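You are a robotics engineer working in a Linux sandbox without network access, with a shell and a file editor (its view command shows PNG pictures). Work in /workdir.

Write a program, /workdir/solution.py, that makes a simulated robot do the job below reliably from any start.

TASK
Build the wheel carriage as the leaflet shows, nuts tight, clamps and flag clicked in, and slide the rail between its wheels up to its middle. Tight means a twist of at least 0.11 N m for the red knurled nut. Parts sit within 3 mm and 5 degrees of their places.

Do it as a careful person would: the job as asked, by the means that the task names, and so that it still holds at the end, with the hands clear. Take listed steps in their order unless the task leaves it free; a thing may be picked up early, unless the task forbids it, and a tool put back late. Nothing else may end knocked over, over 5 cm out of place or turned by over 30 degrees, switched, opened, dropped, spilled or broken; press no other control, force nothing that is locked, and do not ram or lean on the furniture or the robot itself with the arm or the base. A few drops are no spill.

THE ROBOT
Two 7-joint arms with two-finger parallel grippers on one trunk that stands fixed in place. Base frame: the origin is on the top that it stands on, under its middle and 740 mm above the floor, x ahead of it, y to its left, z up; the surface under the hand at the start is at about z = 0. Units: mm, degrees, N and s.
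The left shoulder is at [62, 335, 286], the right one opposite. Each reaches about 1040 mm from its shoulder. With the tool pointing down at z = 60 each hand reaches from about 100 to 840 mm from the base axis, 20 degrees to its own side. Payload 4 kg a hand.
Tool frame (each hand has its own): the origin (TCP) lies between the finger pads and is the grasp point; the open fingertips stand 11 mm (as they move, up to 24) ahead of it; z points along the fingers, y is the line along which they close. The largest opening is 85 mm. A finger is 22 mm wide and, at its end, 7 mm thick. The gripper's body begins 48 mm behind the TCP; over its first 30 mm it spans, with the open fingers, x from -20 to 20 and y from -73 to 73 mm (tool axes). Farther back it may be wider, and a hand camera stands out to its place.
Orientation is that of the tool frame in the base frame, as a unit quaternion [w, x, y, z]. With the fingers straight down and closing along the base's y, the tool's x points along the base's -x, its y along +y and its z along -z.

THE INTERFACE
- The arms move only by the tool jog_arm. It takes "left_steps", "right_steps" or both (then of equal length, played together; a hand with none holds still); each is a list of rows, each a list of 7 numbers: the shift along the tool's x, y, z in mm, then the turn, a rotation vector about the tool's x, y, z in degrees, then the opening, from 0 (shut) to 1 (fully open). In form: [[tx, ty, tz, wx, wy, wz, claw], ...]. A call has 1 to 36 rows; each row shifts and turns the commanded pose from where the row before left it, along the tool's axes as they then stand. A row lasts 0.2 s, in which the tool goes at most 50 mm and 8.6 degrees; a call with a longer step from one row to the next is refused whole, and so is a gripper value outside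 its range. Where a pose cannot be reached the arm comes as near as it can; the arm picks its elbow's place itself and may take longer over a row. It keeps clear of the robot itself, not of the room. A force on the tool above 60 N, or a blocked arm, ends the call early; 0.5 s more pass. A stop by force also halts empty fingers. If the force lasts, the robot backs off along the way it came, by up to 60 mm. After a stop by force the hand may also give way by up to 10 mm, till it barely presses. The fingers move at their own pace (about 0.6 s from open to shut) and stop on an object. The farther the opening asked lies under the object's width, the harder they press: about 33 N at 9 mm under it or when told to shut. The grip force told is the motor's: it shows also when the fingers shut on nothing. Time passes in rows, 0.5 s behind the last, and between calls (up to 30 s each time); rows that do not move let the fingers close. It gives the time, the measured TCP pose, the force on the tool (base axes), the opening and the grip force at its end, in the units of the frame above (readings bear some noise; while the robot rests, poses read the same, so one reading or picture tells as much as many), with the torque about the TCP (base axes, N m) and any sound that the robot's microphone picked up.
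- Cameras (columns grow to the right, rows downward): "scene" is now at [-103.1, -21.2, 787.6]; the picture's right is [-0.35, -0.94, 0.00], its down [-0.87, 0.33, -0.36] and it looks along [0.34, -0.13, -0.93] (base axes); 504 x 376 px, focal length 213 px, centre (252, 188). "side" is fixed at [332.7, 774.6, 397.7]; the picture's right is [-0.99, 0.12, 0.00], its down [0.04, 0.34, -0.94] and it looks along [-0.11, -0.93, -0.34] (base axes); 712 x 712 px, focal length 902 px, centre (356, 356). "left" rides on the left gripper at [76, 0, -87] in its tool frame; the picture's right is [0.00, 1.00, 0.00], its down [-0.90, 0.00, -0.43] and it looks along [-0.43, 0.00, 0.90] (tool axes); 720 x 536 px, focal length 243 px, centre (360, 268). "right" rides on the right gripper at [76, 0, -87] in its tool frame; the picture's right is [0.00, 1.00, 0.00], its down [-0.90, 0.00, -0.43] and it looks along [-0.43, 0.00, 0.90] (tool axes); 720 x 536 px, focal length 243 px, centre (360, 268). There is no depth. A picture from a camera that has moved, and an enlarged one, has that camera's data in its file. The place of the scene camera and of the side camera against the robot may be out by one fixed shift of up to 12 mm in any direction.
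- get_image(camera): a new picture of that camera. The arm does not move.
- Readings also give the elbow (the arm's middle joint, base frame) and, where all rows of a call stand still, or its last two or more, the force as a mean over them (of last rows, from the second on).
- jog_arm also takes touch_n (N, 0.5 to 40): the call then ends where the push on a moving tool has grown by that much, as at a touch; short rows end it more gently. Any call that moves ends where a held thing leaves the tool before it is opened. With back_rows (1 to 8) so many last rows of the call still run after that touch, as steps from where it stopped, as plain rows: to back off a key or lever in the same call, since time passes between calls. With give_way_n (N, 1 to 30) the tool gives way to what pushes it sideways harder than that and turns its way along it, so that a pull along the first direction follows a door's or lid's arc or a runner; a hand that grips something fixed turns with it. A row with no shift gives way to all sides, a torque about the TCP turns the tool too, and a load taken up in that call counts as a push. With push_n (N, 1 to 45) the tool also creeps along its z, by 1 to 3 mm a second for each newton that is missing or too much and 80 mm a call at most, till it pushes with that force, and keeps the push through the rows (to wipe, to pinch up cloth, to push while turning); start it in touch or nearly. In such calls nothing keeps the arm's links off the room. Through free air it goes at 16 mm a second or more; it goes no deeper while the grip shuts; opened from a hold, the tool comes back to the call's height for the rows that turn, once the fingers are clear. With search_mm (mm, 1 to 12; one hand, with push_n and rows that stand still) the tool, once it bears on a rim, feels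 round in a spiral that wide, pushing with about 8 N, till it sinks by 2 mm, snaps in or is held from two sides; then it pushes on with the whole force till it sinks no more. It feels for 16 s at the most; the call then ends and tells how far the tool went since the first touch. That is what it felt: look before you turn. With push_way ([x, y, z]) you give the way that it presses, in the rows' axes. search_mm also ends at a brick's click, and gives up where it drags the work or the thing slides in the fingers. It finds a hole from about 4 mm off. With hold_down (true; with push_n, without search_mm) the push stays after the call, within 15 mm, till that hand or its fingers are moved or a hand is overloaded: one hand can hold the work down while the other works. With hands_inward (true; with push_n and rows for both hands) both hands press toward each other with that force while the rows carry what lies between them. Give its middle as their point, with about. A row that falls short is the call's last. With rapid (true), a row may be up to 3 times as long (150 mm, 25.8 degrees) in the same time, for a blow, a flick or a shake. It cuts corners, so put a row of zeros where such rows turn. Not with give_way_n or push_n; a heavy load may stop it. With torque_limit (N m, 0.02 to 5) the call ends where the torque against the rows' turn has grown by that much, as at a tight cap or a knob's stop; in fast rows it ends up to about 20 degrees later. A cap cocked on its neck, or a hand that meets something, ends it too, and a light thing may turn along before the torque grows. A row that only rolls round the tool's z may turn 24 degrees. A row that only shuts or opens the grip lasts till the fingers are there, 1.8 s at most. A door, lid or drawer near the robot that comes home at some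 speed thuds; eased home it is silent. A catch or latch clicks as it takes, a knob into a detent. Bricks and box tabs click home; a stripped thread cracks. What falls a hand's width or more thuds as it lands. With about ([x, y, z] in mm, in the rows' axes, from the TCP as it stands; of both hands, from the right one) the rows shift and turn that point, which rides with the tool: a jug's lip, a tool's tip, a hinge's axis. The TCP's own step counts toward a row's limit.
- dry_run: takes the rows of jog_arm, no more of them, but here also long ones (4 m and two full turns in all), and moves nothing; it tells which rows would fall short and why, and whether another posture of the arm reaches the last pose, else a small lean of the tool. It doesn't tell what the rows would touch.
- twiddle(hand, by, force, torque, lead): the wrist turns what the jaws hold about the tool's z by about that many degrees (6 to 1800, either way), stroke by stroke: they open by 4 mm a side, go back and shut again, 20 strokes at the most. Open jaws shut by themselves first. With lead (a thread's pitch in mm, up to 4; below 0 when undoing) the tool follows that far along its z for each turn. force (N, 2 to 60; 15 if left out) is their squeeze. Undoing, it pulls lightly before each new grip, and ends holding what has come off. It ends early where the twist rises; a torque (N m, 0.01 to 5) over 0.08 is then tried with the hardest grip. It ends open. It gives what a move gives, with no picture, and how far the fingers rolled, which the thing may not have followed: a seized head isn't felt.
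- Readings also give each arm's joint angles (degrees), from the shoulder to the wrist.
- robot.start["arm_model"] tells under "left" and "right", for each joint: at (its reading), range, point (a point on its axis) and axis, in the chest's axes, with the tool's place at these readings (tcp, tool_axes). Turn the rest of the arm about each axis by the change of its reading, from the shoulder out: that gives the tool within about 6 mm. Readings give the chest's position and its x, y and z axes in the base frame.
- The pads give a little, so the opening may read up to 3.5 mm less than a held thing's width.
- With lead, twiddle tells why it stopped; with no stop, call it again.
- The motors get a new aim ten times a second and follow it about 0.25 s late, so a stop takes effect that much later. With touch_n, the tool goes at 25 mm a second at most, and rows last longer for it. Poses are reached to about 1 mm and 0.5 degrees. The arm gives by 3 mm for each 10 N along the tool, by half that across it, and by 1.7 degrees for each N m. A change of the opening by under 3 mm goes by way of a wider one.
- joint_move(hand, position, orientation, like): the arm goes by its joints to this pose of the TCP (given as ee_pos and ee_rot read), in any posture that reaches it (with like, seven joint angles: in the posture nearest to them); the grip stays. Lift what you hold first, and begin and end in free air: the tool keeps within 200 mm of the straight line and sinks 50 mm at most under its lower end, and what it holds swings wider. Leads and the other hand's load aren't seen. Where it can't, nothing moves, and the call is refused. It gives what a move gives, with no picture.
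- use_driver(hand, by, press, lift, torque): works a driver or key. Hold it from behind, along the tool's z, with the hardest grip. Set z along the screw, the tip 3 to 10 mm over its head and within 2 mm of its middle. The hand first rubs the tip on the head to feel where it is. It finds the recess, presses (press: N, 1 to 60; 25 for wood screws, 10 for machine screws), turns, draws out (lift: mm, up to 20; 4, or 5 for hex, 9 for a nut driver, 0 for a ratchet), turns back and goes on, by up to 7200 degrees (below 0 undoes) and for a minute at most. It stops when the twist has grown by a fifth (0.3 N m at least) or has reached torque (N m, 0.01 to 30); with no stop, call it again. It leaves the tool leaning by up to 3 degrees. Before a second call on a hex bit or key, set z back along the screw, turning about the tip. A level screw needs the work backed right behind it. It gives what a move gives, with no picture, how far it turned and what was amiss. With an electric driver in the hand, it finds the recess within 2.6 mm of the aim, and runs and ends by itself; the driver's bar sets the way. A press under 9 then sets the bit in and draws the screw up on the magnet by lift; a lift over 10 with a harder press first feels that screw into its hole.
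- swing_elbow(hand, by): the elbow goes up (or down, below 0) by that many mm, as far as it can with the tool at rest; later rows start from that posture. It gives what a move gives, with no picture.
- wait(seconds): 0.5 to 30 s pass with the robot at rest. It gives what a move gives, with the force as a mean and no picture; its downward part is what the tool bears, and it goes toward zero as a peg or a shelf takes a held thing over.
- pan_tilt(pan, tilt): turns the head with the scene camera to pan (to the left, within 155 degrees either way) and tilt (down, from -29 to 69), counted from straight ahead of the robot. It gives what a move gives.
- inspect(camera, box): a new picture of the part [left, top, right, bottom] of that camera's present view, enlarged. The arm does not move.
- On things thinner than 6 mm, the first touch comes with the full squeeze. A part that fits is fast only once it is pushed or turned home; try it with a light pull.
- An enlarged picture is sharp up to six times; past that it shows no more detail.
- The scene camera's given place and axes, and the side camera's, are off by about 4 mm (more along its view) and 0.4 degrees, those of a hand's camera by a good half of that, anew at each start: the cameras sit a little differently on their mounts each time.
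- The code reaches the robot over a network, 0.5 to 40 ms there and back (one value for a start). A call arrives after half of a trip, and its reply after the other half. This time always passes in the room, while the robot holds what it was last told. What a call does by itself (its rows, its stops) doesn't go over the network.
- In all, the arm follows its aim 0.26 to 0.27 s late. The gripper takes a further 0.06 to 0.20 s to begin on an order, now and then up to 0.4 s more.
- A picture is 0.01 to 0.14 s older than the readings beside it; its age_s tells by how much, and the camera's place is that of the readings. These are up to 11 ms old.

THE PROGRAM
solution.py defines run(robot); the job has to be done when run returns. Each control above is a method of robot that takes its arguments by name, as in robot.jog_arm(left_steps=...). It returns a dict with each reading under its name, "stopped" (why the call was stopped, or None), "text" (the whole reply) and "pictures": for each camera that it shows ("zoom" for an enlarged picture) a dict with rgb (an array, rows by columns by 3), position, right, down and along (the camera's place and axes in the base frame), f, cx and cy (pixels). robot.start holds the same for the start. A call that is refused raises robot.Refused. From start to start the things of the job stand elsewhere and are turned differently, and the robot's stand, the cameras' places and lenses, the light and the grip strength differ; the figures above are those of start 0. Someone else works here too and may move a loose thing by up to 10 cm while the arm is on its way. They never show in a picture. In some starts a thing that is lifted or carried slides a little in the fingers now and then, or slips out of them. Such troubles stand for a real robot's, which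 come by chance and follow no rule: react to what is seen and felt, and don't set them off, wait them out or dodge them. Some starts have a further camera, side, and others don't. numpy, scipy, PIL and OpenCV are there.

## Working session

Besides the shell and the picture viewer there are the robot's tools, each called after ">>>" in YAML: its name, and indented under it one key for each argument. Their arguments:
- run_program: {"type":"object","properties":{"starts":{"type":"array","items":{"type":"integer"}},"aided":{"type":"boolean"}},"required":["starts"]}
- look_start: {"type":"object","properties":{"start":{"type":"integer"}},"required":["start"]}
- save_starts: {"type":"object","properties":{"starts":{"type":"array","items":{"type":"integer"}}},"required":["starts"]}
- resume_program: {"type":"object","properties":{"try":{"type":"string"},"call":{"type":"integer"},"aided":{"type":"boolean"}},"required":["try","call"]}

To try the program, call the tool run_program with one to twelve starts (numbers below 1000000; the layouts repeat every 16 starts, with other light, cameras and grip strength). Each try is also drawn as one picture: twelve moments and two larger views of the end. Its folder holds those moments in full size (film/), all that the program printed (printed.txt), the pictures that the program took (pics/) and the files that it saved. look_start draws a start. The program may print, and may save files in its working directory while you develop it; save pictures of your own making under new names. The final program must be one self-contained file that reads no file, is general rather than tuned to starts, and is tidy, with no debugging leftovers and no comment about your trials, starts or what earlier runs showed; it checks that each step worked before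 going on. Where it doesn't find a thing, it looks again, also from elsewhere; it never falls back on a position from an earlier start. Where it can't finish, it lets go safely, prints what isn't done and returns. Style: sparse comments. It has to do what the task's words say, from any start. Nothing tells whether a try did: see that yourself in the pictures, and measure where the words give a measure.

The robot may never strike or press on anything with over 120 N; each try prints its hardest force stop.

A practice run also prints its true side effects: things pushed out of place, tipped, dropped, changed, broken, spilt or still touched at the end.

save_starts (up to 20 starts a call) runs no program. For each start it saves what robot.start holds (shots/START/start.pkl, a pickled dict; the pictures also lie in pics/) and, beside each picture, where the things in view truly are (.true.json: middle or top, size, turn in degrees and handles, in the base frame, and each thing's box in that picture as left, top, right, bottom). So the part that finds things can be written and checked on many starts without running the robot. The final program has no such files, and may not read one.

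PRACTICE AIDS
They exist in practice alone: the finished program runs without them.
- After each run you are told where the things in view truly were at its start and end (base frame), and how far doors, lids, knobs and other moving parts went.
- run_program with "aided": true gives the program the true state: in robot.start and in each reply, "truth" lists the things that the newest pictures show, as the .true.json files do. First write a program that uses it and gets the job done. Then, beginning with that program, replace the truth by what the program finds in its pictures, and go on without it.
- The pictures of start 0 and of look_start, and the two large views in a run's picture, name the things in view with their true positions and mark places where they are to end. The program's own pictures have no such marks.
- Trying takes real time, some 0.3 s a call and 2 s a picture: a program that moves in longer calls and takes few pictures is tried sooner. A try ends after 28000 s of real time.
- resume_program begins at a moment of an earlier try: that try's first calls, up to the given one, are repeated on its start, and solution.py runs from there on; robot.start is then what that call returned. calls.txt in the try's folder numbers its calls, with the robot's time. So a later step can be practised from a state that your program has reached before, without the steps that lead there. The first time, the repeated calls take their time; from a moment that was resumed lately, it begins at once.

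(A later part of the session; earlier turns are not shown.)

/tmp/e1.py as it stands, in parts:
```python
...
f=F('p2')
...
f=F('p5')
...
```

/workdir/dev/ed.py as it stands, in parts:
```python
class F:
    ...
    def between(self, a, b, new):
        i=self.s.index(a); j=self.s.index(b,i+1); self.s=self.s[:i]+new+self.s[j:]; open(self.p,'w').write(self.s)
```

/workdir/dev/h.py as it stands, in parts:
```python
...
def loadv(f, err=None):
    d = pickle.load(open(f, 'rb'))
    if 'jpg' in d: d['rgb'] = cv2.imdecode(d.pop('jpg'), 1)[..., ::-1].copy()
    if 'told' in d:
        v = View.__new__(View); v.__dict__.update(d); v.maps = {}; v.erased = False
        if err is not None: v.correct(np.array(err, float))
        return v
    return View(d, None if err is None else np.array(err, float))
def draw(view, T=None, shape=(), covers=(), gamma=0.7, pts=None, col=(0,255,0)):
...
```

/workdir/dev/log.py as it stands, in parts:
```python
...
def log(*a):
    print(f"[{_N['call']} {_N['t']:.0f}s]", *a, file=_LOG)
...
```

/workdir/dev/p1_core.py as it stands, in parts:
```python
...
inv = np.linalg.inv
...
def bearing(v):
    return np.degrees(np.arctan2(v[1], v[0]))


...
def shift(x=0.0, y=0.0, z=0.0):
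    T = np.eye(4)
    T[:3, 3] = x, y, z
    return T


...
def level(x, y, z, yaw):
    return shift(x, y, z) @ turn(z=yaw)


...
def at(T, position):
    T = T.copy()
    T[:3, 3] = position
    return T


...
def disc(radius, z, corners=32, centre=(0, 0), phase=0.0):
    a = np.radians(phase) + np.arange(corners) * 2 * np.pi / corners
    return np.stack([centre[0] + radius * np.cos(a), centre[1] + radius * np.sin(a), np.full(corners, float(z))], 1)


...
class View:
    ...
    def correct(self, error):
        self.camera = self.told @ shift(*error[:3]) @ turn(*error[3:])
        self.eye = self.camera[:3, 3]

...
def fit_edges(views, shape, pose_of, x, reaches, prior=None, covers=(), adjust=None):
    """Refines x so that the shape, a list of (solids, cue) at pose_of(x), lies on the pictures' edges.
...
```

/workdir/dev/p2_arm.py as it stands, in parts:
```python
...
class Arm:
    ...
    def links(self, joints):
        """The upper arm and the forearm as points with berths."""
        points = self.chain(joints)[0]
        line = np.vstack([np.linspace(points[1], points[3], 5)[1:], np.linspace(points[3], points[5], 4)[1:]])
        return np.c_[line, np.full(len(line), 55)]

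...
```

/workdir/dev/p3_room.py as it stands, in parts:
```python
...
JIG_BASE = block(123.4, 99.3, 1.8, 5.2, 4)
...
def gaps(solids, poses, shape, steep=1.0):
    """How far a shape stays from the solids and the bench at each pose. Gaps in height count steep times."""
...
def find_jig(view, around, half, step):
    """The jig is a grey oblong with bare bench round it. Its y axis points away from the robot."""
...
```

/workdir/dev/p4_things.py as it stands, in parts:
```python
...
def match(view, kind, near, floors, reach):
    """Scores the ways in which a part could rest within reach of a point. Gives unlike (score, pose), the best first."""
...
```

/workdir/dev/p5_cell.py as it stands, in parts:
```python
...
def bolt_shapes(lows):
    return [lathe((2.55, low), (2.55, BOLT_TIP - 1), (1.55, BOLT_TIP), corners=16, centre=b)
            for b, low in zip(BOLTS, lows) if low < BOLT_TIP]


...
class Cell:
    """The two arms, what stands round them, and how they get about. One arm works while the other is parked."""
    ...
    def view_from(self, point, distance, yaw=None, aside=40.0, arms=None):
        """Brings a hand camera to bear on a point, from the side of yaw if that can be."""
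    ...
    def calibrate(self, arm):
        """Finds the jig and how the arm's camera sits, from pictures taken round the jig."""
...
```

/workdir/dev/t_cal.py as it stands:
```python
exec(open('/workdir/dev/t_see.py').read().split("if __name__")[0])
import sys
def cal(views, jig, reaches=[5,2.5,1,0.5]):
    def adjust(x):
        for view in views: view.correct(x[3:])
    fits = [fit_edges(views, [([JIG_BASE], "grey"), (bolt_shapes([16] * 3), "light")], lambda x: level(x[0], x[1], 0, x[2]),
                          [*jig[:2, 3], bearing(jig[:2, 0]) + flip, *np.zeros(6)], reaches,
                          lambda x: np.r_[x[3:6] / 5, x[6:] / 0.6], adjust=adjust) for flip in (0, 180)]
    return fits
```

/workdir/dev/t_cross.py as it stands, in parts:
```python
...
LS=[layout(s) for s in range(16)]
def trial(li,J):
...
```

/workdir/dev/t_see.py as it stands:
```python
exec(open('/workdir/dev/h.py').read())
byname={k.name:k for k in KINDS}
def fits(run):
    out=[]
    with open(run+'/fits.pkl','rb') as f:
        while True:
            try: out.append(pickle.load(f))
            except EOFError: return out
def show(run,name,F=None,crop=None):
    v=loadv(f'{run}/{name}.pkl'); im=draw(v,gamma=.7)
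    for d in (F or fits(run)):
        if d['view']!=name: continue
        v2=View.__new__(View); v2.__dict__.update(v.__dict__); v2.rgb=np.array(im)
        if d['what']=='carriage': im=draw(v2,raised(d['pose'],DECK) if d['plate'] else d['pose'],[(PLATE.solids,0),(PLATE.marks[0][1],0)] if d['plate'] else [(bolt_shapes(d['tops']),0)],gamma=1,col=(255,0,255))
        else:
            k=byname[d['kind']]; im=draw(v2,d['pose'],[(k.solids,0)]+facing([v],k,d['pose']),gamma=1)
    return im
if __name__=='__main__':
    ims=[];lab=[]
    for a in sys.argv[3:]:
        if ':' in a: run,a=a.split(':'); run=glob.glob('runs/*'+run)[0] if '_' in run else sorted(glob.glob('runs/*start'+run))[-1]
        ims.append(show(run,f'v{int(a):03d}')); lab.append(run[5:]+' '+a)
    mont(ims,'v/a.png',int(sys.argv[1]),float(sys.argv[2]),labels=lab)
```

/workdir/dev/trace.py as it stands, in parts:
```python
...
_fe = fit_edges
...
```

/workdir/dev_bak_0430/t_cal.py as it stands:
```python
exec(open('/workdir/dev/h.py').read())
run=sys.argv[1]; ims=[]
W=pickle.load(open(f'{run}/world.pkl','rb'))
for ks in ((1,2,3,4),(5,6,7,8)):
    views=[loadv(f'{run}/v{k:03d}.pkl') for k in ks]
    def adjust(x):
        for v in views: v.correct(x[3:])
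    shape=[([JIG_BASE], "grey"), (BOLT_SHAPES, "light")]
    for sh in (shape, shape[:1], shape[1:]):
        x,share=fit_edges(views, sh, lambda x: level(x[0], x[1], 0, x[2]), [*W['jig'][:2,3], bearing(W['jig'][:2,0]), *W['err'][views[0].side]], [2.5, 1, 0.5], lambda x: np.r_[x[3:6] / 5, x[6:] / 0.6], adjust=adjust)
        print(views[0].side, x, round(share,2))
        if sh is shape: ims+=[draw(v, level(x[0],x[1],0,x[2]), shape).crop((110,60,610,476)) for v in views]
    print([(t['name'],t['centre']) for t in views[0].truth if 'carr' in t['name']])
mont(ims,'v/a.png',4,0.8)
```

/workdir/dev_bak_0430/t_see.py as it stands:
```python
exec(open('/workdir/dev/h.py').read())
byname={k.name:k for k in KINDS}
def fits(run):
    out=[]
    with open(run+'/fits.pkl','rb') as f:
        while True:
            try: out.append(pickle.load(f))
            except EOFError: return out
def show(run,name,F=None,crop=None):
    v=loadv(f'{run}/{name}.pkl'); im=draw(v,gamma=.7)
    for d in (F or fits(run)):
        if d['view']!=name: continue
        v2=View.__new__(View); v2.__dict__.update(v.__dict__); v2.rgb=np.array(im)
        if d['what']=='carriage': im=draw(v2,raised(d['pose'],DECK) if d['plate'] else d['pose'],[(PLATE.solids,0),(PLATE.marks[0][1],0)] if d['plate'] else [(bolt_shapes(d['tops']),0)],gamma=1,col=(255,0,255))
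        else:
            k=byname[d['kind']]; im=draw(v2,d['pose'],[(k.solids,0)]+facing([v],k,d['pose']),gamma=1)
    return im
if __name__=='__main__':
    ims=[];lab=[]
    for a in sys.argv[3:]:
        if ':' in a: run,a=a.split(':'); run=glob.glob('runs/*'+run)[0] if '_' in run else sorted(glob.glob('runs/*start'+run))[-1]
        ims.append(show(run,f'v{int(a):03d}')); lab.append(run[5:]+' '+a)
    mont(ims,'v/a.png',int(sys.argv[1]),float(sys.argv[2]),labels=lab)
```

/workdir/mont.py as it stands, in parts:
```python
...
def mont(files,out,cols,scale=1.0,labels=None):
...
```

```bash
cd /workdir && cat dev/h.py; cat >> dev/t_cal.py <<'EOF'
import re
def calsets(run):
    L=open(run+'/log.txt').read().split('\n')
    vs=[loadv(f'{run}/v{k:03d}.pkl') for k in range(1,9)]
    out=[]
    for l in L:
        m=re.search(r'calibrate (\w+) True \[ *([-\d.]+) +([-\d.]+) *\]',l)
        if m:
            out.append((m[1],np.array([float(m[2]),float(m[3])]),[v for v in vs if v.side==m[1]]))
    return out
if __name__=='__main__':
    for run in sys.argv[1:]:
        run=glob.glob('runs/*'+run)[0]
        for side,xy,views in calsets(run):
            for v in views: v.correct(np.zeros(6))
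            jig=find_jig(views[0],xy,(110,110),1.5)
            fs=cal(views,jig)
            x,s=max(fs,key=lambda f:f[1])
            print(run[5:],side,len(views),'jig',jig[:2,3].round(1),round(bearing(jig[:2,0]),1),'x',x.round(2),'shares',[round(f[1],2) for f in fs],flush=True)
EOF
python3 dev/t_cal.py 035_start99 035_start100 035_start103 033_start82 033_start91
```

```text
"""dev helpers: exec the parts, load views, draw."""
import glob, pickle, sys, os
import numpy as np
os.chdir('/workdir')
for _f in sorted(glob.glob('dev/p[0-9]_*.py')): exec(compile(open(_f).read(), _f, 'exec'), globals())
sys.path.insert(0, '/workdir')
from mont import mont
from PIL import Image, ImageDraw
np.set_printoptions(precision=2, suppress=True, linewidth=200)
def loadv(f, err=None):
    d = pickle.load(open(f, 'rb'))
    if 'jpg' in d: d['rgb'] = cv2.imdecode(d.pop('jpg'), 1)[..., ::-1].copy()
    if 'told' in d:
        v = View.__new__(View); v.__dict__.update(d); v.maps = {}; v.erased = False
        if err is not None: v.correct(np.array(err, float))
        return v
    return View(d, None if err is None else np.array(err, float))
def draw(view, T=None, shape=(), covers=(), gamma=0.7, pts=None, col=(0,255,0)):
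    im = (255*(view.rgb/255.)**gamma).astype(np.uint8).copy()
    for solids, cue in shape:
        p, n = outline(view, T, solids, covers)
        if len(p):
            for u in view.project(moved(T, p)): cv2.circle(im, (int(u[0]), int(u[1])), 0, col, -1)
    if pts is not None:
        for u in view.project(np.array(pts, float).reshape(-1,3)): cv2.circle(im, (int(u[0]), int(u[1])), 2, (255,0,255), -1)
    return Image.fromarray(im)
def tri(obs):
    A=np.zeros((3,3));b=np.zeros(3)
    for v,uv in obs:
        d=unit(v.camera[:3,:3]@np.r_[(np.array(uv)-v.centre)/v.f,1]);M=np.eye(3)-np.outer(d,d);A+=M;b+=M@v.eye
    return np.linalg.solve(A,b)
E0=[0.65,1.81,0.77,-0.11,-0.06,0.17]
035_start99 left 4 jig [ 311.5 -242.5] -45.0 x [ 308.62 -243.    -44.77   -0.5     1.92   -0.33    0.84   -0.1    -0.09] shares [np.float64(0.33), np.float64(0.31)]
035_start99 right 4 jig [ 307.9 -247. ] -45.0 x [ 307.87 -244.04  -45.02    1.31   -1.92    1.02    0.05   -0.      0.24] shares [np.float64(0.91), np.float64(0.74)]
035_start100 left 4 jig [ 412.1 -277.8] -45.0 x [ 413.63 -277.76  -44.84   -0.98   -1.13   -0.81   -0.41    0.18   -0.24] shares [np.float64(0.76), np.float64(0.58)]
035_start100 right 4 jig [ 412.8 -280.7] -45.0 x [ 414.29 -279.19  -45.21    0.77   -0.7     1.22    0.08    0.13    0.32] shares [np.float64(0.87), np.float64(0.72)]
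035_start103 left 4 jig [ 377.5 -246.2] -45.0 x [ 378.97 -244.71  -45.09    1.09   -0.05    0.37   -0.15   -0.2     0.16] shares [np.float64(0.89), np.float64(0.73)]
035_start103 right 4 jig [ 378.1 -245. ] -45.0 x [ 378.15 -245.01  -45.1     0.19    0.23   -2.41   -0.11   -0.08    0.25] shares [np.float64(0.88), np.float64(0.72)]
033_start82 right 4 jig [241.9  12.9] -90.0 x [244.93   9.95 -89.84  -0.78   3.33   2.39   0.05  -0.12  -0.3 ] shares [np.float64(0.86), np.float64(0.72)]
033_start82 left 4 jig [245.5  13.8] -90.0 x [245.54  10.8  -90.11  -0.9   -0.22  -0.29   0.11  -0.12   0.25] shares [np.float64(0.86), np.float64(0.72)]
033_start91 right 4 jig [244.  10.] -90.0 x [245.52   9.96 -90.09  -0.54   2.71   0.55   0.25  -0.     0.28] shares [np.float64(0.9), np.float64(0.75)]
033_start91 left 4 jig [245.   8.] -90.0 x [245.02  11.03 -89.99   0.95  -0.17   2.71   0.15   0.23   0.12] shares [np.float64(0.92), np.float64(0.74)]
```

```bash
cd /workdir && cat > /tmp/t1.py <<'EOF'
import sys; sys.argv=sys.argv[:1]
exec(open('/workdir/dev/t_cal.py').read().split("if __name__=='__main__':\n    for run")[0])
run=glob.glob('runs/*035_start99')[0]
side,xy,views=calsets(run)[0]
x=np.array([307,-244,-45,0.3,-1.4,-1.1,0.5,-0.3,-0.5])
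ims=[]
for v in views:
    v.correct(x[3:]); ims.append(draw(v,level(x[0],x[1],0,x[2]),[([JIG_BASE],0),(bolt_shapes([16]*3),0)]))
mont(ims,'v/a.png',2,1.0)
EOF
python3 /tmp/t1.py
```

```text
(no output)
```

View /workdir/v/a.png

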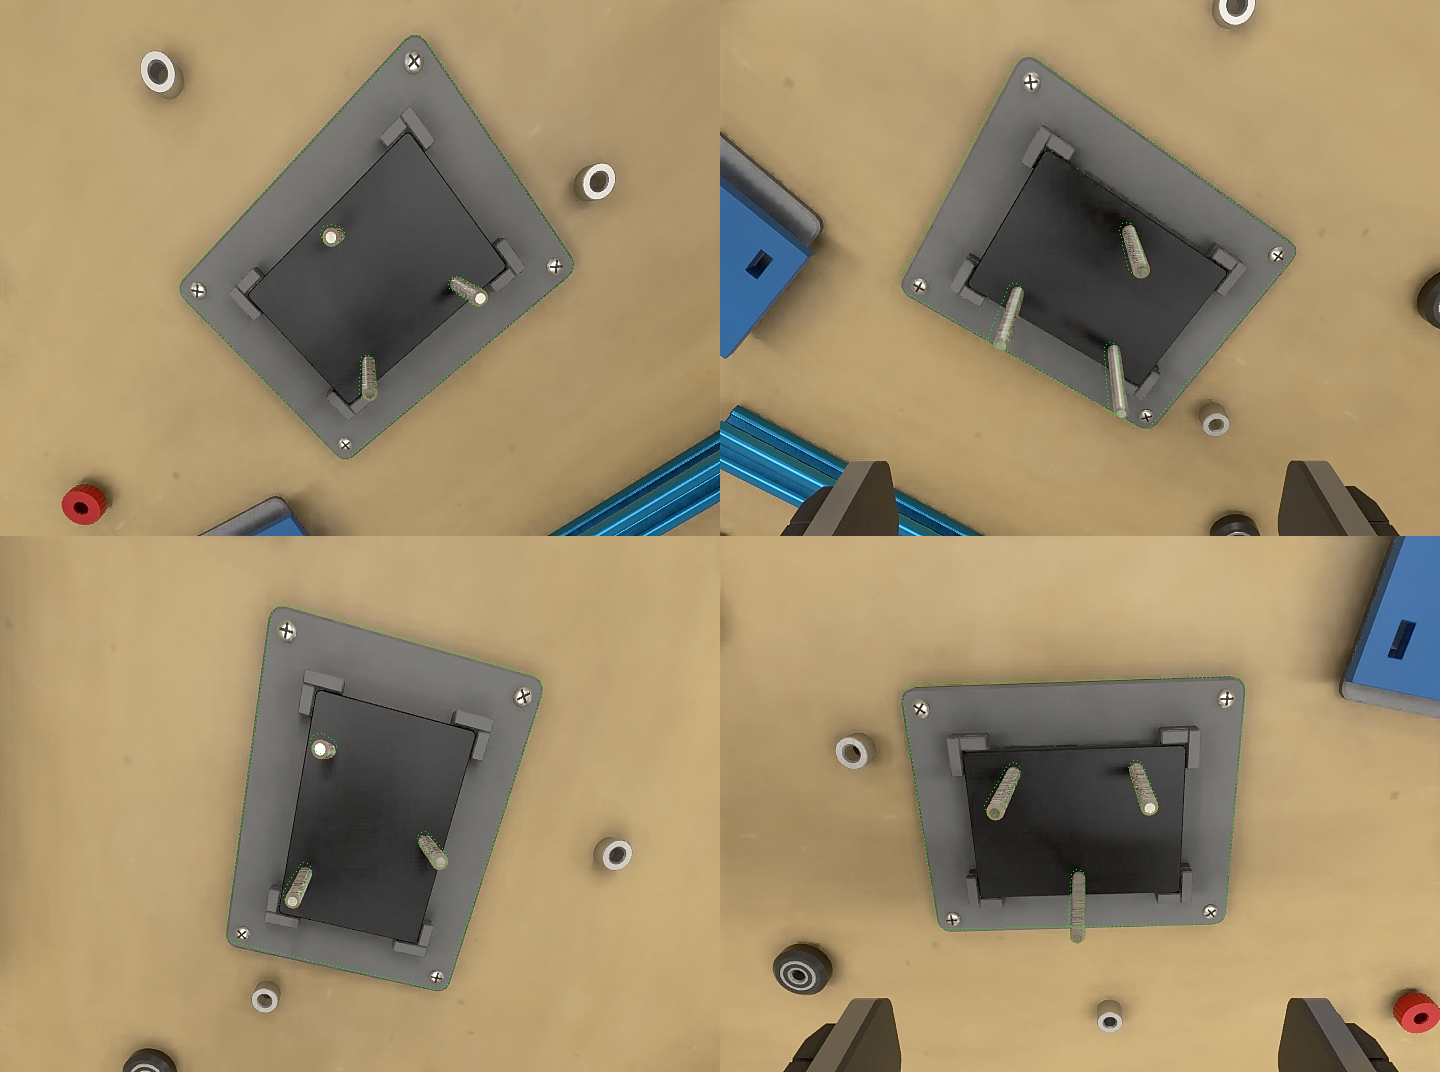

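```bash
cd /workdir && cat > /tmp/t2.py <<'EOF'
import sys,time; args=sys.argv[1:]; sys.argv=sys.argv[:1]
exec(open('/workdir/dev/t_cal.py').read().split("if __name__=='__main__':\n    for run")[0])
def cal2(views,jig,mode):
    def adjust(x):
        for view in views: view.correct(x[3:])
    def fit(x,shape,reaches):
        return fit_edges(views, shape, lambda x: level(x[0], x[1], 0, x[2]), x, reaches, lambda x: np.r_[x[3:6] / 5, x[6:] / 0.6], adjust=adjust)
    base,bolts=([JIG_BASE], "grey"), (bolt_shapes([16] * 3), "light")
    x0=np.r_[jig[:2,3],bearing(jig[:2,0]),np.zeros(6)]
    if mode==0: return [fit(x0+np.eye(9)[2]*f,[base,bolts],[5,2.5,1,.5]) for f in (0,180)]
    if mode==1:
        x,_=fit(x0,[base],[8,5,2.5,1]); 
        return [fit(x+np.eye(9)[2]*f,[base,bolts],[2.5,1.5,1,.5]) for f in (0,180)]
for run in args:
    run=glob.glob('runs/*'+run)[0]
    for side,xy,views in calsets(run):
        for v in views: v.correct(np.zeros(6))
        jig=find_jig(views[0],xy,(110,110),1.5)
        for mode in (0,1):
            t=time.time(); fs=cal2(views,jig,mode); x,s=max(fs,key=lambda f:f[1])
            print(run[5:],side,mode,'x',x.round(2),'shares',[float(round(f[1],2)) for f in fs],round(time.time()-t,1),flush=True)
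EOF
python3 /tmp/t2.py 035_start99 035_start100 035_start103
```

```text
035_start99 left 0 x [ 308.62 -243.    -44.77   -0.5     1.92   -0.33    0.84   -0.1    -0.09] shares [0.33, 0.31] 0.4
035_start99 left 1 x [ 306.64 -243.8   -44.96   -1.06   -3.73   -1.9     0.02   -0.19    0.12] shares [0.91, 0.74] 0.5
035_start99 right 0 x [ 307.87 -244.04  -45.02    1.31   -1.92    1.02    0.05   -0.      0.24] shares [0.91, 0.74] 0.4
035_start99 right 1 x [ 307.87 -244.04  -45.02    1.31   -1.92    1.02    0.05   -0.      0.24] shares [0.91, 0.74] 0.5
035_start100 left 0 x [ 413.63 -277.76  -44.84   -0.98   -1.13   -0.81   -0.41    0.18   -0.24] shares [0.76, 0.58] 0.4
035_start100 left 1 x [ 413.64 -277.75  -44.84   -0.98   -1.12   -0.81   -0.4     0.18   -0.24] shares [0.76, 0.6] 0.5
035_start100 right 0 x [ 414.29 -279.19  -45.21    0.77   -0.7     1.22    0.08    0.13    0.32] shares [0.87, 0.72] 0.4
035_start100 right 1 x [ 414.29 -279.19  -45.21    0.78   -0.7     1.22    0.08    0.13    0.32] shares [0.87, 0.72] 0.5
035_start103 left 0 x [ 378.97 -244.71  -45.09    1.09   -0.05    0.37   -0.15   -0.2     0.16] shares [0.89, 0.73] 0.4
035_start103 left 1 x [ 378.97 -244.71  -45.09    1.09   -0.06    0.37   -0.15   -0.19    0.16] shares [0.89, 0.73] 0.5
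035_start103 right 0 x [ 378.15 -245.01  -45.1     0.19    0.23   -2.41   -0.11   -0.08    0.25] shares [0.88, 0.72] 0.4
035_start103 right 1 x [ 378.15 -245.01  -45.1     0.19    0.22   -2.41   -0.11   -0.08    0.25] shares [0.88, 0.73] 0.5
```

```bash
cd /workdir && cat > /tmp/t3.py <<'EOF'
import sys,time; args=sys.argv[1:]; sys.argv=sys.argv[:1]
exec(open('/tmp/t2.py').read().split("for run in args")[0].split("\n",1)[1])
rng=np.random.default_rng(0)
for run in sorted(glob.glob('runs/0[23][3569]_*')):
    try: sets=calsets(run)
    except Exception as e: continue
    for side,xy,views in sets:
        if len(views)<3: continue
        for v in views: v.correct(np.zeros(6))
        jig=find_jig(views[0],xy,(110,110),1.5)
        if jig is None: print(run,'nojig'); continue
        res=[]
        for k in range(4):
            j=jig@level(*rng.normal(0,3,2),0,rng.normal(0,1.5)) if k else jig
            res.append([float(round(max(f[1] for f in cal2(views,j,m)),2)) for m in (0,1)])
        print(run[5:],side,len(views),res,flush=True)
EOF
timeout 560 python3 /tmp/t3.py
```

```text
026_start50 right 4 [[0.92, 0.92], [0.92, 0.92], [0.92, 0.92], [0.92, 0.92]]
026_start50 left 4 [[0.89, 0.89], [0.89, 0.89], [0.41, 0.89], [0.89, 0.89]]
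026_start53 right 4 [[0.92, 0.92], [0.92, 0.92], [0.92, 0.92], [0.92, 0.92]]
026_start53 left 4 [[0.93, 0.93], [0.93, 0.93], [0.93, 0.93], [0.93, 0.93]]
026_start54 left 4 [[0.91, 0.91], [0.91, 0.91], [0.91, 0.91], [0.91, 0.91]]
026_start54 right 4 [[0.89, 0.89], [0.88, 0.89], [0.88, 0.89], [0.89, 0.89]]
026_start57 left 4 [[0.9, 0.9], [0.9, 0.9], [0.9, 0.9], [0.9, 0.9]]
026_start57 right 4 [[0.89, 0.88], [0.89, 0.88], [0.89, 0.88], [0.37, 0.88]]
026_start58 left 4 [[0.87, 0.87], [0.87, 0.87], [0.87, 0.87], [0.87, 0.87]]
026_start58 right 4 [[0.89, 0.89], [0.89, 0.89], [0.88, 0.89], [0.89, 0.89]]
026_start60 left 4 [[0.89, 0.89], [0.65, 0.89], [0.89, 0.89], [0.89, 0.89]]
026_start60 right 4 [[0.89, 0.89], [0.89, 0.89], [0.88, 0.89], [0.89, 0.89]]
026_start61 left 4 [[0.92, 0.92], [0.44, 0.92], [0.92, 0.92], [0.92, 0.92]]
026_start61 right 4 [[0.91, 0.91], [0.91, 0.91], [0.91, 0.91], [0.91, 0.91]]
026_start62 left 4 [[0.91, 0.91], [0.91, 0.91], [0.91, 0.91], [0.91, 0.91]]
026_start62 right 4 [[0.89, 0.89], [0.89, 0.89], [0.4, 0.89], [0.89, 0.89]]
029_start64 right 4 [[0.92, 0.92], [0.92, 0.92], [0.92, 0.92], [0.92, 0.92]]
029_start64 left 4 [[0.84, 0.84], [0.84, 0.84], [0.84, 0.84], [0.41, 0.84]]
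029_start65 right 4 [[0.92, 0.92], [0.92, 0.92], [0.92, 0.92], [0.92, 0.92]]
029_start65 left 4 [[0.93, 0.93], [0.93, 0.93], [0.93, 0.93], [0.93, 0.93]]
029_start67 left 4 [[0.84, 0.84], [0.84, 0.84], [0.84, 0.84], [0.84, 0.84]]
029_start67 right 4 [[0.91, 0.91], [0.86, 0.91], [0.92, 0.91], [0.82, 0.91]]
029_start68 left 4 [[0.91, 0.91], [0.91, 0.91], [0.91, 0.91], [0.91, 0.91]]
029_start68 right 4 [[0.9, 0.9], [0.9, 0.9], [0.33, 0.9], [0.9, 0.9]]
029_start71 left 4 [[0.92, 0.92], [0.92, 0.92], [0.78, 0.92], [0.92, 0.92]]
029_start71 right 4 [[0.93, 0.93], [0.9, 0.93], [0.93, 0.93], [0.93, 0.93]]
029_start72 right 4 [[0.92, 0.93], [0.93, 0.93], [0.32, 0.35], [0.93, 0.93]]
029_start72 left 4 [[0.92, 0.92], [0.92, 0.92], [0.92, 0.92], [0.92, 0.92]]
029_start75 left 4 [[0.93, 0.93], [0.93, 0.93], [0.93, 0.93], [0.93, 0.93]]
029_start79 right 4 [[0.91, 0.91], [0.91, 0.91], [0.91, 0.91], [0.91, 0.91]]
029_start79 left 4 [[0.9, 0.9], [0.9, 0.9], [0.89, 0.9], [0.9, 0.9]]
033_start80 right 4 [[0.92, 0.92], [0.81, 0.92], [0.92, 0.92], [0.92, 0.92]]
033_start80 left 4 [[0.94, 0.94], [0.94, 0.94], [0.94, 0.94], [0.94, 0.94]]
033_start81 right 4 [[0.92, 0.92], [0.92, 0.92], [0.92, 0.92], [0.39, 0.92]]
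033_start81 left 4 [[0.9, 0.9], [0.9, 0.9], [0.9, 0.9], [0.9, 0.9]]
033_start82 right 4 [[0.86, 0.86], [0.84, 0.86], [0.86, 0.86], [0.56, 0.86]]
033_start82 left 4 [[0.86, 0.86], [0.86, 0.86], [0.86, 0.86], [0.86, 0.86]]
033_start85 right 4 [[0.9, 0.9], [0.9, 0.9], [0.9, 0.9], [0.41, 0.9]]
033_start85 left 4 [[0.87, 0.87], [0.86, 0.87], [0.87, 0.87], [0.42, 0.87]]
033_start86 left 4 [[0.86, 0.86], [0.86, 0.86], [0.86, 0.86], [0.86, 0.86]]
033_start86 right 4 [[0.91, 0.91], [0.32, 0.91], [0.91, 0.91], [0.91, 0.91]]
033_start89 left 4 [[0.89, 0.89], [0.89, 0.89], [0.88, 0.89], [0.89, 0.89]]
033_start89 right 4 [[0.9, 0.9], [0.9, 0.9], [0.9, 0.9], [0.9, 0.9]]
033_start90 left 4 [[0.9, 0.9], [0.9, 0.9], [0.9, 0.9], [0.9, 0.9]]
033_start90 right 4 [[0.88, 0.88], [0.88, 0.88], [0.88, 0.88], [0.89, 0.88]]
033_start91 right 4 [[0.9, 0.9], [0.9, 0.9], [0.9, 0.9], [0.9, 0.9]]
033_start91 left 4 [[0.92, 0.92], [0.92, 0.92], [0.91, 0.92], [0.92, 0.92]]
033_start92 left 4 [[0.92, 0.92], [0.92, 0.92], [0.87, 0.92], [0.92, 0.92]]
033_start92 right 4 [[0.93, 0.93], [0.93, 0.93], [0.93, 0.93], [0.93, 0.93]]
033_start93 left 4 [[0.91, 0.91], [0.91, 0.91], [0.91, 0.91], [0.91, 0.91]]
033_start93 right 4 [[0.9, 0.9], [0.9, 0.9], [0.9, 0.9], [0.9, 0.9]]
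033_start94 left 4 [[0.88, 0.88], [0.88, 0.88], [0.88, 0.88], [0.88, 0.88]]
033_start94 right 4 [[0.9, 0.9], [0.9, 0.9], [0.9, 0.9], [0.9, 0.9]]
033_start95 right 4 [[0.9, 0.9], [0.31, 0.3], [0.9, 0.9], [0.9, 0.9]]
033_start95 left 4 [[0.87, 0.87], [0.87, 0.87], [0.87, 0.87], [0.87, 0.87]]
035_start100 left 4 [[0.76, 0.76], [0.36, 0.76], [0.76, 0.76], [0.76, 0.76]]
035_start100 right 4 [[0.87, 0.87], [0.87, 0.87], [0.87, 0.87], [0.87, 0.87]]
035_start103 left 4 [[0.89, 0.89], [0.89, 0.89], [0.89, 0.89], [0.89, 0.89]]
035_start103 right 4 [[0.88, 0.88], [0.88, 0.88], [0.88, 0.88], [0.88, 0.88]]
035_start104 right 4 [[0.92, 0.92], [0.92, 0.92], [0.92, 0.92], [0.92, 0.92]]
035_start104 left 4 [[0.92, 0.92], [0.92, 0.92], [0.92, 0.92], [0.92, 0.92]]
035_start109 left 4 [[0.9, 0.9], [0.9, 0.9], [0.9, 0.9], [0.9, 0.9]]
035_start109 right 4 [[0.85, 0.85], [0.85, 0.85], [0.85, 0.85], [0.85, 0.85]]
035_start11 right 4 [[0.92, 0.92], [0.92, 0.92], [0.92, 0.92], [0.92, 0.92]]
035_start11 left 4 [[0.89, 0.89], [0.89, 0.89], [0.89, 0.89], [0.89, 0.89]]
035_start111 right 4 [[0.89, 0.89], [0.89, 0.89], [0.89, 0.89], [0.89, 0.89]]
035_start111 left 4 [[0.91, 0.91], [0.91, 0.91], [0.91, 0.91], [0.91, 0.91]]
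035_start2 right 4 [[0.92, 0.92], [0.92, 0.92], [0.91, 0.92], [0.91, 0.92]]
035_start2 left 4 [[0.74, 0.9], [0.38, 0.9], [0.17, 0.62], [0.9, 0.9]]
035_start54 left 4 [[0.91, 0.91], [0.91, 0.91], [0.91, 0.91], [0.92, 0.91]]
035_start54 right 4 [[0.91, 0.91], [0.91, 0.91], [0.91, 0.91], [0.91, 0.91]]
035_start65 right 4 [[0.86, 0.86], [0.86, 0.86], [0.86, 0.86], [0.85, 0.86]]
035_start65 left 4 [[0.9, 0.9], [0.86, 0.9], [0.9, 0.9], [0.89, 0.9]]
035_start79 right 4 [[0.9, 0.9], [0.9, 0.9], [0.9, 0.9], [0.9, 0.9]]
035_start79 left 4 [[0.87, 0.87], [0.85, 0.87], [0.87, 0.87], [0.87, 0.87]]
035_start97 right 4 [[0.94, 0.94], [0.94, 0.94], [0.94, 0.94], [0.94, 0.94]]
035_start97 left 4 [[0.91, 0.91], [0.91, 0.91], [0.91, 0.91], [0.91, 0.91]]
035_start99 left 4 [[0.33, 0.91], [0.32, 0.22], [0.63, 0.91], [0.52, 0.91]]
035_start99 right 4 [[0.91, 0.91], [0.91, 0.91], [0.91, 0.91], [0.91, 0.91]]
```

```bash
cd /workdir && cat > /tmp/e1.py <<'EOF'
exec(open('/workdir/dev/ed.py').read())
f=F('p5')
f.between('''        fits = [fit_edges(views, [([JIG_BASE], "grey"), (bolt_shapes([16] * 3), "light")]''','''        arm.camera_error = x[3:]''','''        def best_fit(shape, starts, reaches):
            return max((fit_edges(views, shape, lambda x: level(x[0], x[1], 0, x[2]), x, reaches,
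                                  lambda x: np.r_[x[3:6] / 5, x[6:] / 0.6], adjust=adjust) for x in starts), key=lambda fit: fit[1])

        base, bolts = ([JIG_BASE], "grey"), (bolt_shapes([16] * 3), "light")
        x, _ = best_fit([base], [np.r_[(self.jig[:3, 3] + aside)[:2], bearing(self.jig[:2, 0]), np.zeros(6)]
                                 for aside in (np.zeros(3), *disc(5, 0, 4))], (8, 5, 2.5, 1))
        x, share = best_fit([base, bolts], [x, x + 180 * np.eye(9)[2]], (2.5, 1.5, 1, 0.5))
        if share < 0.5:
            return False
''')
EOF
cat dev/ed.py; cp dev/p5_cell.py /tmp/p5_old.py; python3 /tmp/e1.py; diff /tmp/p5_old.py dev/p5_cell.py
```

```text
class F:
    def __init__(self, n):
        import glob; self.p=glob.glob(f'/workdir/dev/{n}*.py')[0]; self.s=open(self.p).read()
    def __call__(self, a, b):
        assert self.s.count(a)==1,(a,self.s.count(a)); self.s=self.s.replace(a,b); open(self.p,'w').write(self.s)
    def between(self, a, b, new):
        i=self.s.index(a); j=self.s.index(b,i+1); self.s=self.s[:i]+new+self.s[j:]; open(self.p,'w').write(self.s)
238,241c238,245
<         fits = [fit_edges(views, [([JIG_BASE], "grey"), (bolt_shapes([16] * 3), "light")], lambda x: level(x[0], x[1], 0, x[2]),
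<                           [*self.jig[:2, 3], bearing(self.jig[:2, 0]) + flip, *np.zeros(6)], [5, 2.5, 1, 0.5],
<                           lambda x: np.r_[x[3:6] / 5, x[6:] / 0.6], adjust=adjust) for flip in (0, 180)]
<         x, share = max(fits, key=lambda fit: fit[1])
---
>         def best_fit(shape, starts, reaches):
>             return max((fit_edges(views, shape, lambda x: level(x[0], x[1], 0, x[2]), x, reaches,
>                                   lambda x: np.r_[x[3:6] / 5, x[6:] / 0.6], adjust=adjust) for x in starts), key=lambda fit: fit[1])
> 
>         base, bolts = ([JIG_BASE], "grey"), (bolt_shapes([16] * 3), "light")
>         x, _ = best_fit([base], [np.r_[(self.jig[:3, 3] + aside)[:2], bearing(self.jig[:2, 0]), np.zeros(6)]
>                                  for aside in (np.zeros(3), *disc(5, 0, 4))], (8, 5, 2.5, 1))
>         x, share = best_fit([base, bolts], [x, x + 180 * np.eye(9)[2]], (2.5, 1.5, 1, 0.5))
```

```bash
cd /workdir && cat > dev/t_cal2.py <<'EOF'
import sys,time,types; args=sys.argv[1:]; sys.argv=sys.argv[:1]
exec(open('/workdir/dev/t_cal.py').read().split("if __name__=='__main__':\n    for run")[0])
rng=np.random.default_rng(1)
_fj=find_jig; _fe=fit_edges; SH=[]
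def fit_edges(*a,**k):
    r=_fe(*a,**k); SH.append(r[1]); return r
for run in [glob.glob('runs/*'+a)[0] for a in args]:
    for side,xy,views in calsets(run):
        res=[]
        for k in range(5):
            for v in views: v.correct(np.zeros(6))
            d=level(*rng.normal(0,3.5,2),0,rng.normal(0,1.5)) if k else shift()
            find_jig=lambda *a: _fj(*a)@d
            it=iter(views)
            arm=types.SimpleNamespace(shoulder=np.zeros(3),sign=1,look=lambda *a: next(it))
            c=types.SimpleNamespace(jig=shift(*xy),view_from=lambda *a:True)
            t=time.time(); ok=Cell.calibrate(c,arm); res.append(float(round(max(SH[-2:]),2)))
        print(run[5:],side,res,arm.camera_error.round(2),round(time.time()-t,1),flush=True)
EOF
timeout 560 python3 dev/t_cal2.py 035_start99 035_start2 033_start95 029_start72 035_start100 033_start85 033_start82 026_start57 029_start64
```

```text
035_start99 left [0.91, 0.91, 0.91, 0.91, 0.91] [-1.06 -3.73 -1.9   0.02 -0.19  0.12] 1.7
035_start99 right [0.91, 0.91, 0.91, 0.91, 0.91] [ 1.31 -1.92  1.02  0.05 -0.    0.24] 1.5
035_start2 right [0.92, 0.92, 0.92, 0.92, 0.92] [-2.82  1.59 -1.52  0.06  0.14 -0.05] 1.6
035_start2 left [0.9, 0.9, 0.9, 0.9, 0.9] [-1.05  2.57  1.93 -0.04 -0.15 -0.31] 1.5
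033_start95 right [0.9, 0.9, 0.9, 0.9, 0.9] [-0.88  0.8   0.03 -0.2   0.1  -0.01] 1.5
033_start95 left [0.87, 0.87, 0.87, 0.87, 0.87] [ 1.24 -0.34 -5.32 -0.02  0.02  0.25] 1.5
029_start72 right [0.93, 0.93, 0.93, 0.93, 0.93] [-1.61  1.03  1.88  0.01  0.18  0.01] 1.6
029_start72 left [0.92, 0.92, 0.92, 0.92, 0.92] [ 0.46  0.86  0.95 -0.2   0.08 -0.23] 1.5
035_start100 left [0.76, 0.76, 0.76, 0.76, 0.76] [-0.98 -1.12 -0.81 -0.4   0.18 -0.24] 1.5
035_start100 right [0.87, 0.87, 0.87, 0.87, 0.87] [ 0.78 -0.7   1.22  0.08  0.13  0.32] 1.6
033_start85 right [0.9, 0.9, 0.9, 0.9, 0.9] [-2.08  1.58 -0.21 -0.06 -0.04  0.2 ] 1.6
033_start85 left [0.87, 0.87, 0.87, 0.87, 0.87] [ 1.4   1.06 -3.74  0.08 -0.04  0.16] 1.5
033_start82 right [0.86, 0.86, 0.86, 0.86, 0.86] [-0.78  3.33  2.39  0.05 -0.12 -0.3 ] 1.6
033_start82 left [0.86, 0.86, 0.86, 0.86, 0.86] [-0.91 -0.24 -0.3   0.11 -0.12  0.25] 1.6
026_start57 left [0.9, 0.9, 0.9, 0.9, 0.9] [ 0.54 -1.85  2.12  0.07 -0.03 -0.06] 1.6
026_start57 right [0.88, 0.88, 0.88, 0.88, 0.88] [-0.96 -2.04  4.5  -0.21  0.01 -0.05] 1.6
029_start64 right [0.92, 0.92, 0.92, 0.92, 0.92] [ 0.9  -1.34 -2.31  0.07 -0.2   0.35] 1.7
029_start64 left [0.84, 0.84, 0.84, 0.84, 0.84] [-0.57  0.2  -6.34  0.13 -0.14  0.32] 1.7
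```

```bash
cd /workdir && cat > /tmp/e2.py <<'EOF'
exec(open('/workdir/dev/ed.py').read())
f=F('p6')
f('''            if not self.view_from(near, distance, yaw, 20 * cramped, [self.arm] if views else None):
''','''            if not any(self.view_from(near, distance + more, yaw, 20 * cramped, [self.arm] if views else None) for more in (0, 50, 100)):
''')
EOF
python3 /tmp/e2.py; cat dev/t_cross.py; cat dev/fake.py; grep -n "noview\|gap -" /tmp/cross.txt | cut -c1-220 | head -40
```

```text
exec(open('/workdir/dev/h.py').read()); exec(open('dev/fake.py').read())
import json, time, random
byname={k.name:k for k in KINDS}
def layout(s):
    r=Fake(s); c=Cell(r); c.find_workplace(); J=level(*c.jig[:2,3],0,round(bearing(c.jig[:2,0])/45)*45); parts=[]
    for cam in ('scene','left','right','side'):
        f=f'shots/{s}/pics/000_{cam}.true.json'
        if not os.path.exists(f): continue
        T=json.load(open(f)); T=T['things'] if isinstance(T,dict) else T
        for t in T:
            if t['name'] in byname:
                k=byname[t['name']]; P=inv(J)@level(*t['centre'],t['yaw'])@shift(*-k.middle)
                if not any(k is k2 and norm(P[:3,3]-P2[:3,3])<3 for k2,P2 in parts): parts.append((k,P))
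    plate=[P for k,P in parts if k is PLATE][0]
    parts=[p for p in parts if p[0] not in (CLAMP,FLAG)]+[(k,plate@shift(u,v,5.5-15)) for k,u,v in ((CLAMP,65,-16),(CLAMP,100,-16),(FLAG,82,20))]
    return J,parts,[(inv(J)@inv(f.inverse)) for f in c.furniture]
LS=[layout(s) for s in range(16)]
def trial(li,J):
    r=Fake(3); c=Builder(r); _,parts,fu=LS[li]; c.jig=J
    c.furniture=[Solid(J@fu[0],440,200,325,0,4),Solid(J@fu[1],4000,200,1500,0,10)]
    c.things=[Thing(k,J@P,2) for k,P in parts]
    c.things=[t for t in c.things if t.kind.large or gaps(c.trunk,[t.pose],np.array([[0,0,10,0.]]),9)[0]>20]
    if gaps(c.trunk,[t.pose for t in c.things if t.kind is PLATE],np.c_[oblong(160,70,10,centre=(36,0)),np.zeros(4)],9).min()<20: return None
    for t in c.things: t.examined=True
    P=[t.pose for t in c.things if t.kind is PLATE][0]; c.fixtures=[Solid(P@shift(36,0,-15),160,70,5.5),Solid(raised(P,-15),60,40,15)]
    for a in c.arms:
        a.carriage=J; T=downward([*(a.shoulder+230*heading(0))[:2],400],0); r.T[a.side]=T; r.q[a.side]=a.track(a.posture(T)[0],T); a.note(r.reply()); a.lose_aim()
    out=[]
    try:
        for a in c.arms: c.park(a)
        for a in c.arms:
            outward=bearing(J[:3,3]-a.shoulder)
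            n=sum(c.view_from(J[:3,3]+20*UP,d,outward+a.sign*-y,s,[a]) for y,d,s in ((110,135,60),(35,110,15),(-35,135,60),(-110,110,15)))
            if n<3: a.carriage=None; out.append('nocal '+a.side)
        n=sum(c.view_from(p,230) for p in c.lookouts())
        if n<6: out.append(f'lookouts {n}')
        seq=[(k,b) for ks in ([HEX,SPACER,SPACER],[WHEEL]*3,[SPACER]*3) for b,k in enumerate(ks)]+[(PLATE,None),(NUT,0),(NUT,1),(NUT,2),(FLAG,FLAG_SLOT),(CLAMP,CLAMP_SLOTS[0]),(CLAMP,CLAMP_SLOTS[1]),(RAIL,None)]
        for k,b in seq:
            bolt=b if isinstance(b,int) else None
            seat=shift(*b,DECK) if isinstance(b,tuple) else shift(*(BOLTS[b] if b is not None else (0,0)),c.tops[b or 0])
            ts=c.known(k)
            if ts:
                t=min(ts,key=lambda t:norm(t.middle-J[:3,3])); c.arm.opening=36
                if not c.view_from(t.middle,130 if k.large else 90,None,0): out.append(f'noview {k.name} {t.middle}')
                place=c.rail_place(t) if k is RAIL else Place([[raised(T,OVERHEAD-seat[2,3]),T] for T in k.copies(J@seat)],c.carriage_solids(t,bolt),None)
                o=c.grasps(t,place)
                if not o: o,place=c.relay(t); out.append(f'relay {k.name}')
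                best=c.take_best(o); c.things.remove(t)
                if best is None: out.append(f'NOGRASP {k.name} {t.middle}')
                else:
                    t.hold=best.hold; c.held,c.span,c.grasped=t,best.grip.width,0; c.arm.opening=0
                    try: c.carry(place)
                    except Trouble as e: out.append(f'NOCARRY {k.name}')
                    c.held=None
            if k is RAIL:
                for side in (90,-90):
                    if not c.view_from(moved(J,[0,0,40]),150,bearing(J[:2,0])+side,0,[c.arm]): out.append('NOSEE')
                break
            c.built.append(Thing(k,seat)); c.wanted[k]-=1
            if k is NUT:
                grasp=downward([0,0,3.5+tip_length(18)],0)
                ways=c.ways([[raised(T,40),T] for T in NUT.copies(J@raised(seat,5))],grasp,27,c.carriage_solids(None,bolt),2.5)
                far=max((norm(w.arm.reach(w.poses[-1])) for w in ways),default=0)
                if far<280: out.append(f'CRAMP {far:.0f}')
            if not isinstance(b,tuple):
                for j in range(3) if b is None else [b]: c.tops[j]+=k.size[2]
        c.park(c.arm)
    except Trouble as e: out.append('TROUBLE '+str(e))
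    return out, round(min(gaps(c.furniture,[shift()],r.k[x].links(q))[0] for x,q in r.trail))
rng=random.Random(int(sys.argv[1]))
for n in range(int(sys.argv[2])):
    li,si=rng.randrange(16),rng.randrange(16); B=inv(LS[si][0]); yaw=bearing(B[:2,0]); mir=rng.random()<.5
    B=level(-B[0,3],B[1,3],0,180-yaw) if mir else B
    B=shift(rng.uniform(-25,25),rng.uniform(-25,25))@B; t0=time.time()
    print(li,si,'M' if mir else '-',inv(B)[:2,3].round(),trial(li,inv(B)),round(time.time()-t0),flush=True)
"""kinematic stand-in for offline planning tests"""
class Fake:
    class Refused(Exception): pass
    def __init__(self, s):
        self.start = pickle.load(open(f'/workdir/shots/{s}/start.pkl','rb')); self.t=0; self.lifts=0
        self.k = {x: Arm(self, x) for x in ('left','right')}
        self.q = {x: self.k[x].joints for x in self.k}; self.T = {x: self.k[x].pose for x in self.k}; self.w={x:85. for x in self.k}; self.trail=[]
    def reply(self, text=''):
        r = dict(stopped=None, text=text, time_s=self.t)
        for x in self.k:
            a,b,c,w = Rotation.from_matrix(self.T[x][:3,:3]).as_quat()
            r.update({x+'_ee_pos': self.T[x][:3,3], x+'_ee_rot': [w,a,b,c], x+'_ft_force':[0,0,0], x+'_torque':[0,0,0], x+'_grip_width': self.w[x], x+'_joint angles': self.q[x]})
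        return r
    def play(self, k, real):
        x = 'left' if 'left_steps' in k else 'right'; a=self.k[x]; T,q=self.T[x],self.q[x]; bad=False
        for r in k[x+'_steps']:
            G = T@shift(*r[:3])@turn(*r[3:6])
            if real: assert norm(r[:3])<=50 and norm(r[3:6])<=8.6, r
            for P in a.steps(T,G): q=a.track(q,P)
            T=G; bad |= a.leeway(q)<0 or norm(a.chain(q)[2][:3,3]-T[:3,3])>3
            if real: self.trail.append((x,q)); self.t+=.2; self.w[x]=r[6]*85
        if real: self.T[x],self.q[x]=T,q; self.t+=.5
        return self.reply(('out of reach' if real else 'would fall short') if bad else '')
    def jog_arm(self, **k): return self.play(k, True)
    def dry_run(self, **k): return self.play(k, False)
    def swing_elbow(self, hand, by):
        a=self.k[hand]; self.q[hand]=a.track(a.track((a.posture(self.T[hand])[0]+self.q[hand])/2, self.T[hand]),self.T[hand]); self.t+=2; self.lifts+=1; return self.reply()
    def joint_move(self, hand, position, orientation, like):
        w,x,y,z=orientation; T=shift(*position); T[:3,:3]=Rotation.from_quat([x,y,z,w]).as_matrix(); a=self.k[hand]
        self.jumps=getattr(self,'jumps',0)+1
        self.T[hand]=T; self.q[hand]=a.track(np.array(like),T); self.t+=4; return self.reply()
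53:3 14 M [176.  23.] (['noview red knurled nut [  11.04 -141.68    6.  ]'], 40) 17
54:3 13 - [172. -46.] (['noview red knurled nut [   7.73 -210.84    6.  ]'], 40) 17
92:6 14 - [164. -59.] (['noview red knurled nut [-28.69 -94.11   6.  ]'], 40) 15
```

```bash
cd /workdir && awk '{ if ($(NF-1)+0 < 20 || $(NF-1) ~ /-/) print }' /tmp/cross.txt | cut -c1-200 | head -30; cat > /tmp/t4.py <<'EOF'
import sys; sys.argv=['x','0','0']
src=open('/workdir/dev/t_cross.py').read().replace("return out, round(min(gaps(c.furniture,[shift()],r.k[x].links(q))[0] for x,q in r.trail))","g=[gaps(c.furniture,[shift()],r.k[x].links(q))[0] for x,q in r.trail]; return out, round(min(g)), int(np.argmin(g)), len(g), r.trail[int(np.argmin(g))][0], [i for i,v in enumerate(g) if v<15][-1:]")
exec(src)
import re
for l in open('/tmp/cross.txt'):
    m=re.match(r'(\d+) (\d+) (.) \[ *([-\d.]+) +([-\d.]+) *\] \((.*), (-?\d+)\)',l)
    if m and (int(m[7])<5 or 'noview' in l):
        li,si=int(m[1]),int(m[2]); B=inv(LS[si][0]); yaw=bearing(B[:2,0])
        B=level(-B[0,3],B[1,3],0,180-yaw) if m[3]=='M' else B
        J=at(inv(B),[float(m[4]),float(m[5]),0])
        print(l.strip()[:40],'->',trial(li,J),flush=True)
EOF
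timeout 570 python3 /tmp/t4.py
```

```text
12 6 M [311. 279.] ([], 0) 14
12 6 - [ 331. -277.] ([], 12) 14
14 9 - [ 260. -302.] ([], -58) 38
0 12 - [ 259. -210.] ([], 5) 14
4 6 M [311. 281.] ([], 0) 10
1 9 M [242. 284.] ([], -59) 22
1 12 M [267. 196.] ([], 14) 16
13 6 M [359. 296.] ([], 16) 18
9 3 M [294. 242.] ([], 3) 16
1 6 M [360. 298.] ([], 7) 13
12 9 M [251. 283.] ([], -40) 21
9 9 - [ 269. -296.] ([], -46) 16
13 12 M [291. 189.] None 0
15 6 M [347. 284.] ([], 15) 11
3 9 M [266. 282.] ([], -36) 21
8 9 - [ 274. -299.] ([], -43) 11
12 6 M [315. 281.] ([], 2) 17
9 12 M [290. 219.] ([], 17) 13
12 6 M [311. 279.] ([], 0) 14 -> ([], 0, 0, 842, 'right', [0])
14 9 - [ 260. -302.] ([], -58) 38 -> ([], -59, 15, 920, 'left', [17])
4 6 M [311. 281.] ([], 0) 10 -> ([], 0, 0, 739, 'right', [0])
1 9 M [242. 284.] ([], -59) 22 -> ([], -60, 0, 1028, 'right', [2])
9 3 M [294. 242.] ([], 3) 16 -> ([], 4, 0, 934, 'right', [0])
3 14 M [176.  23.] (['noview red knurled -> (['noview red knurled nut [  11.24 -141.76    6.  ]'], 40, 0, 1062, 'right', [])
3 13 - [172. -46.] (['noview red knurled -> (['noview red knurled nut [   7.24 -210.76    6.  ]'], 40, 0, 1066, 'right', [])
12 9 M [251. 283.] ([], -40) 21 -> ([], -39, 0, 901, 'right', [2])
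9 9 - [ 269. -296.] ([], -46) 16 -> ([], -46, 15, 923, 'left', [17])
3 9 M [266. 282.] ([], -36) 21 -> ([], -36, 0, 1042, 'right', [1])
6 14 - [164. -59.] (['noview red knurled -> (['noview red knurled nut [-29.04 -93.65   6.  ]'], 40, 0, 1177, 'right', [])
8 9 - [ 274. -299.] ([], -43) 11 -> ([], -43, 15, 847, 'left', [17])
12 6 M [315. 281.] ([], 2) 17 -> ([], 1, 0, 929, 'right', [0])
```

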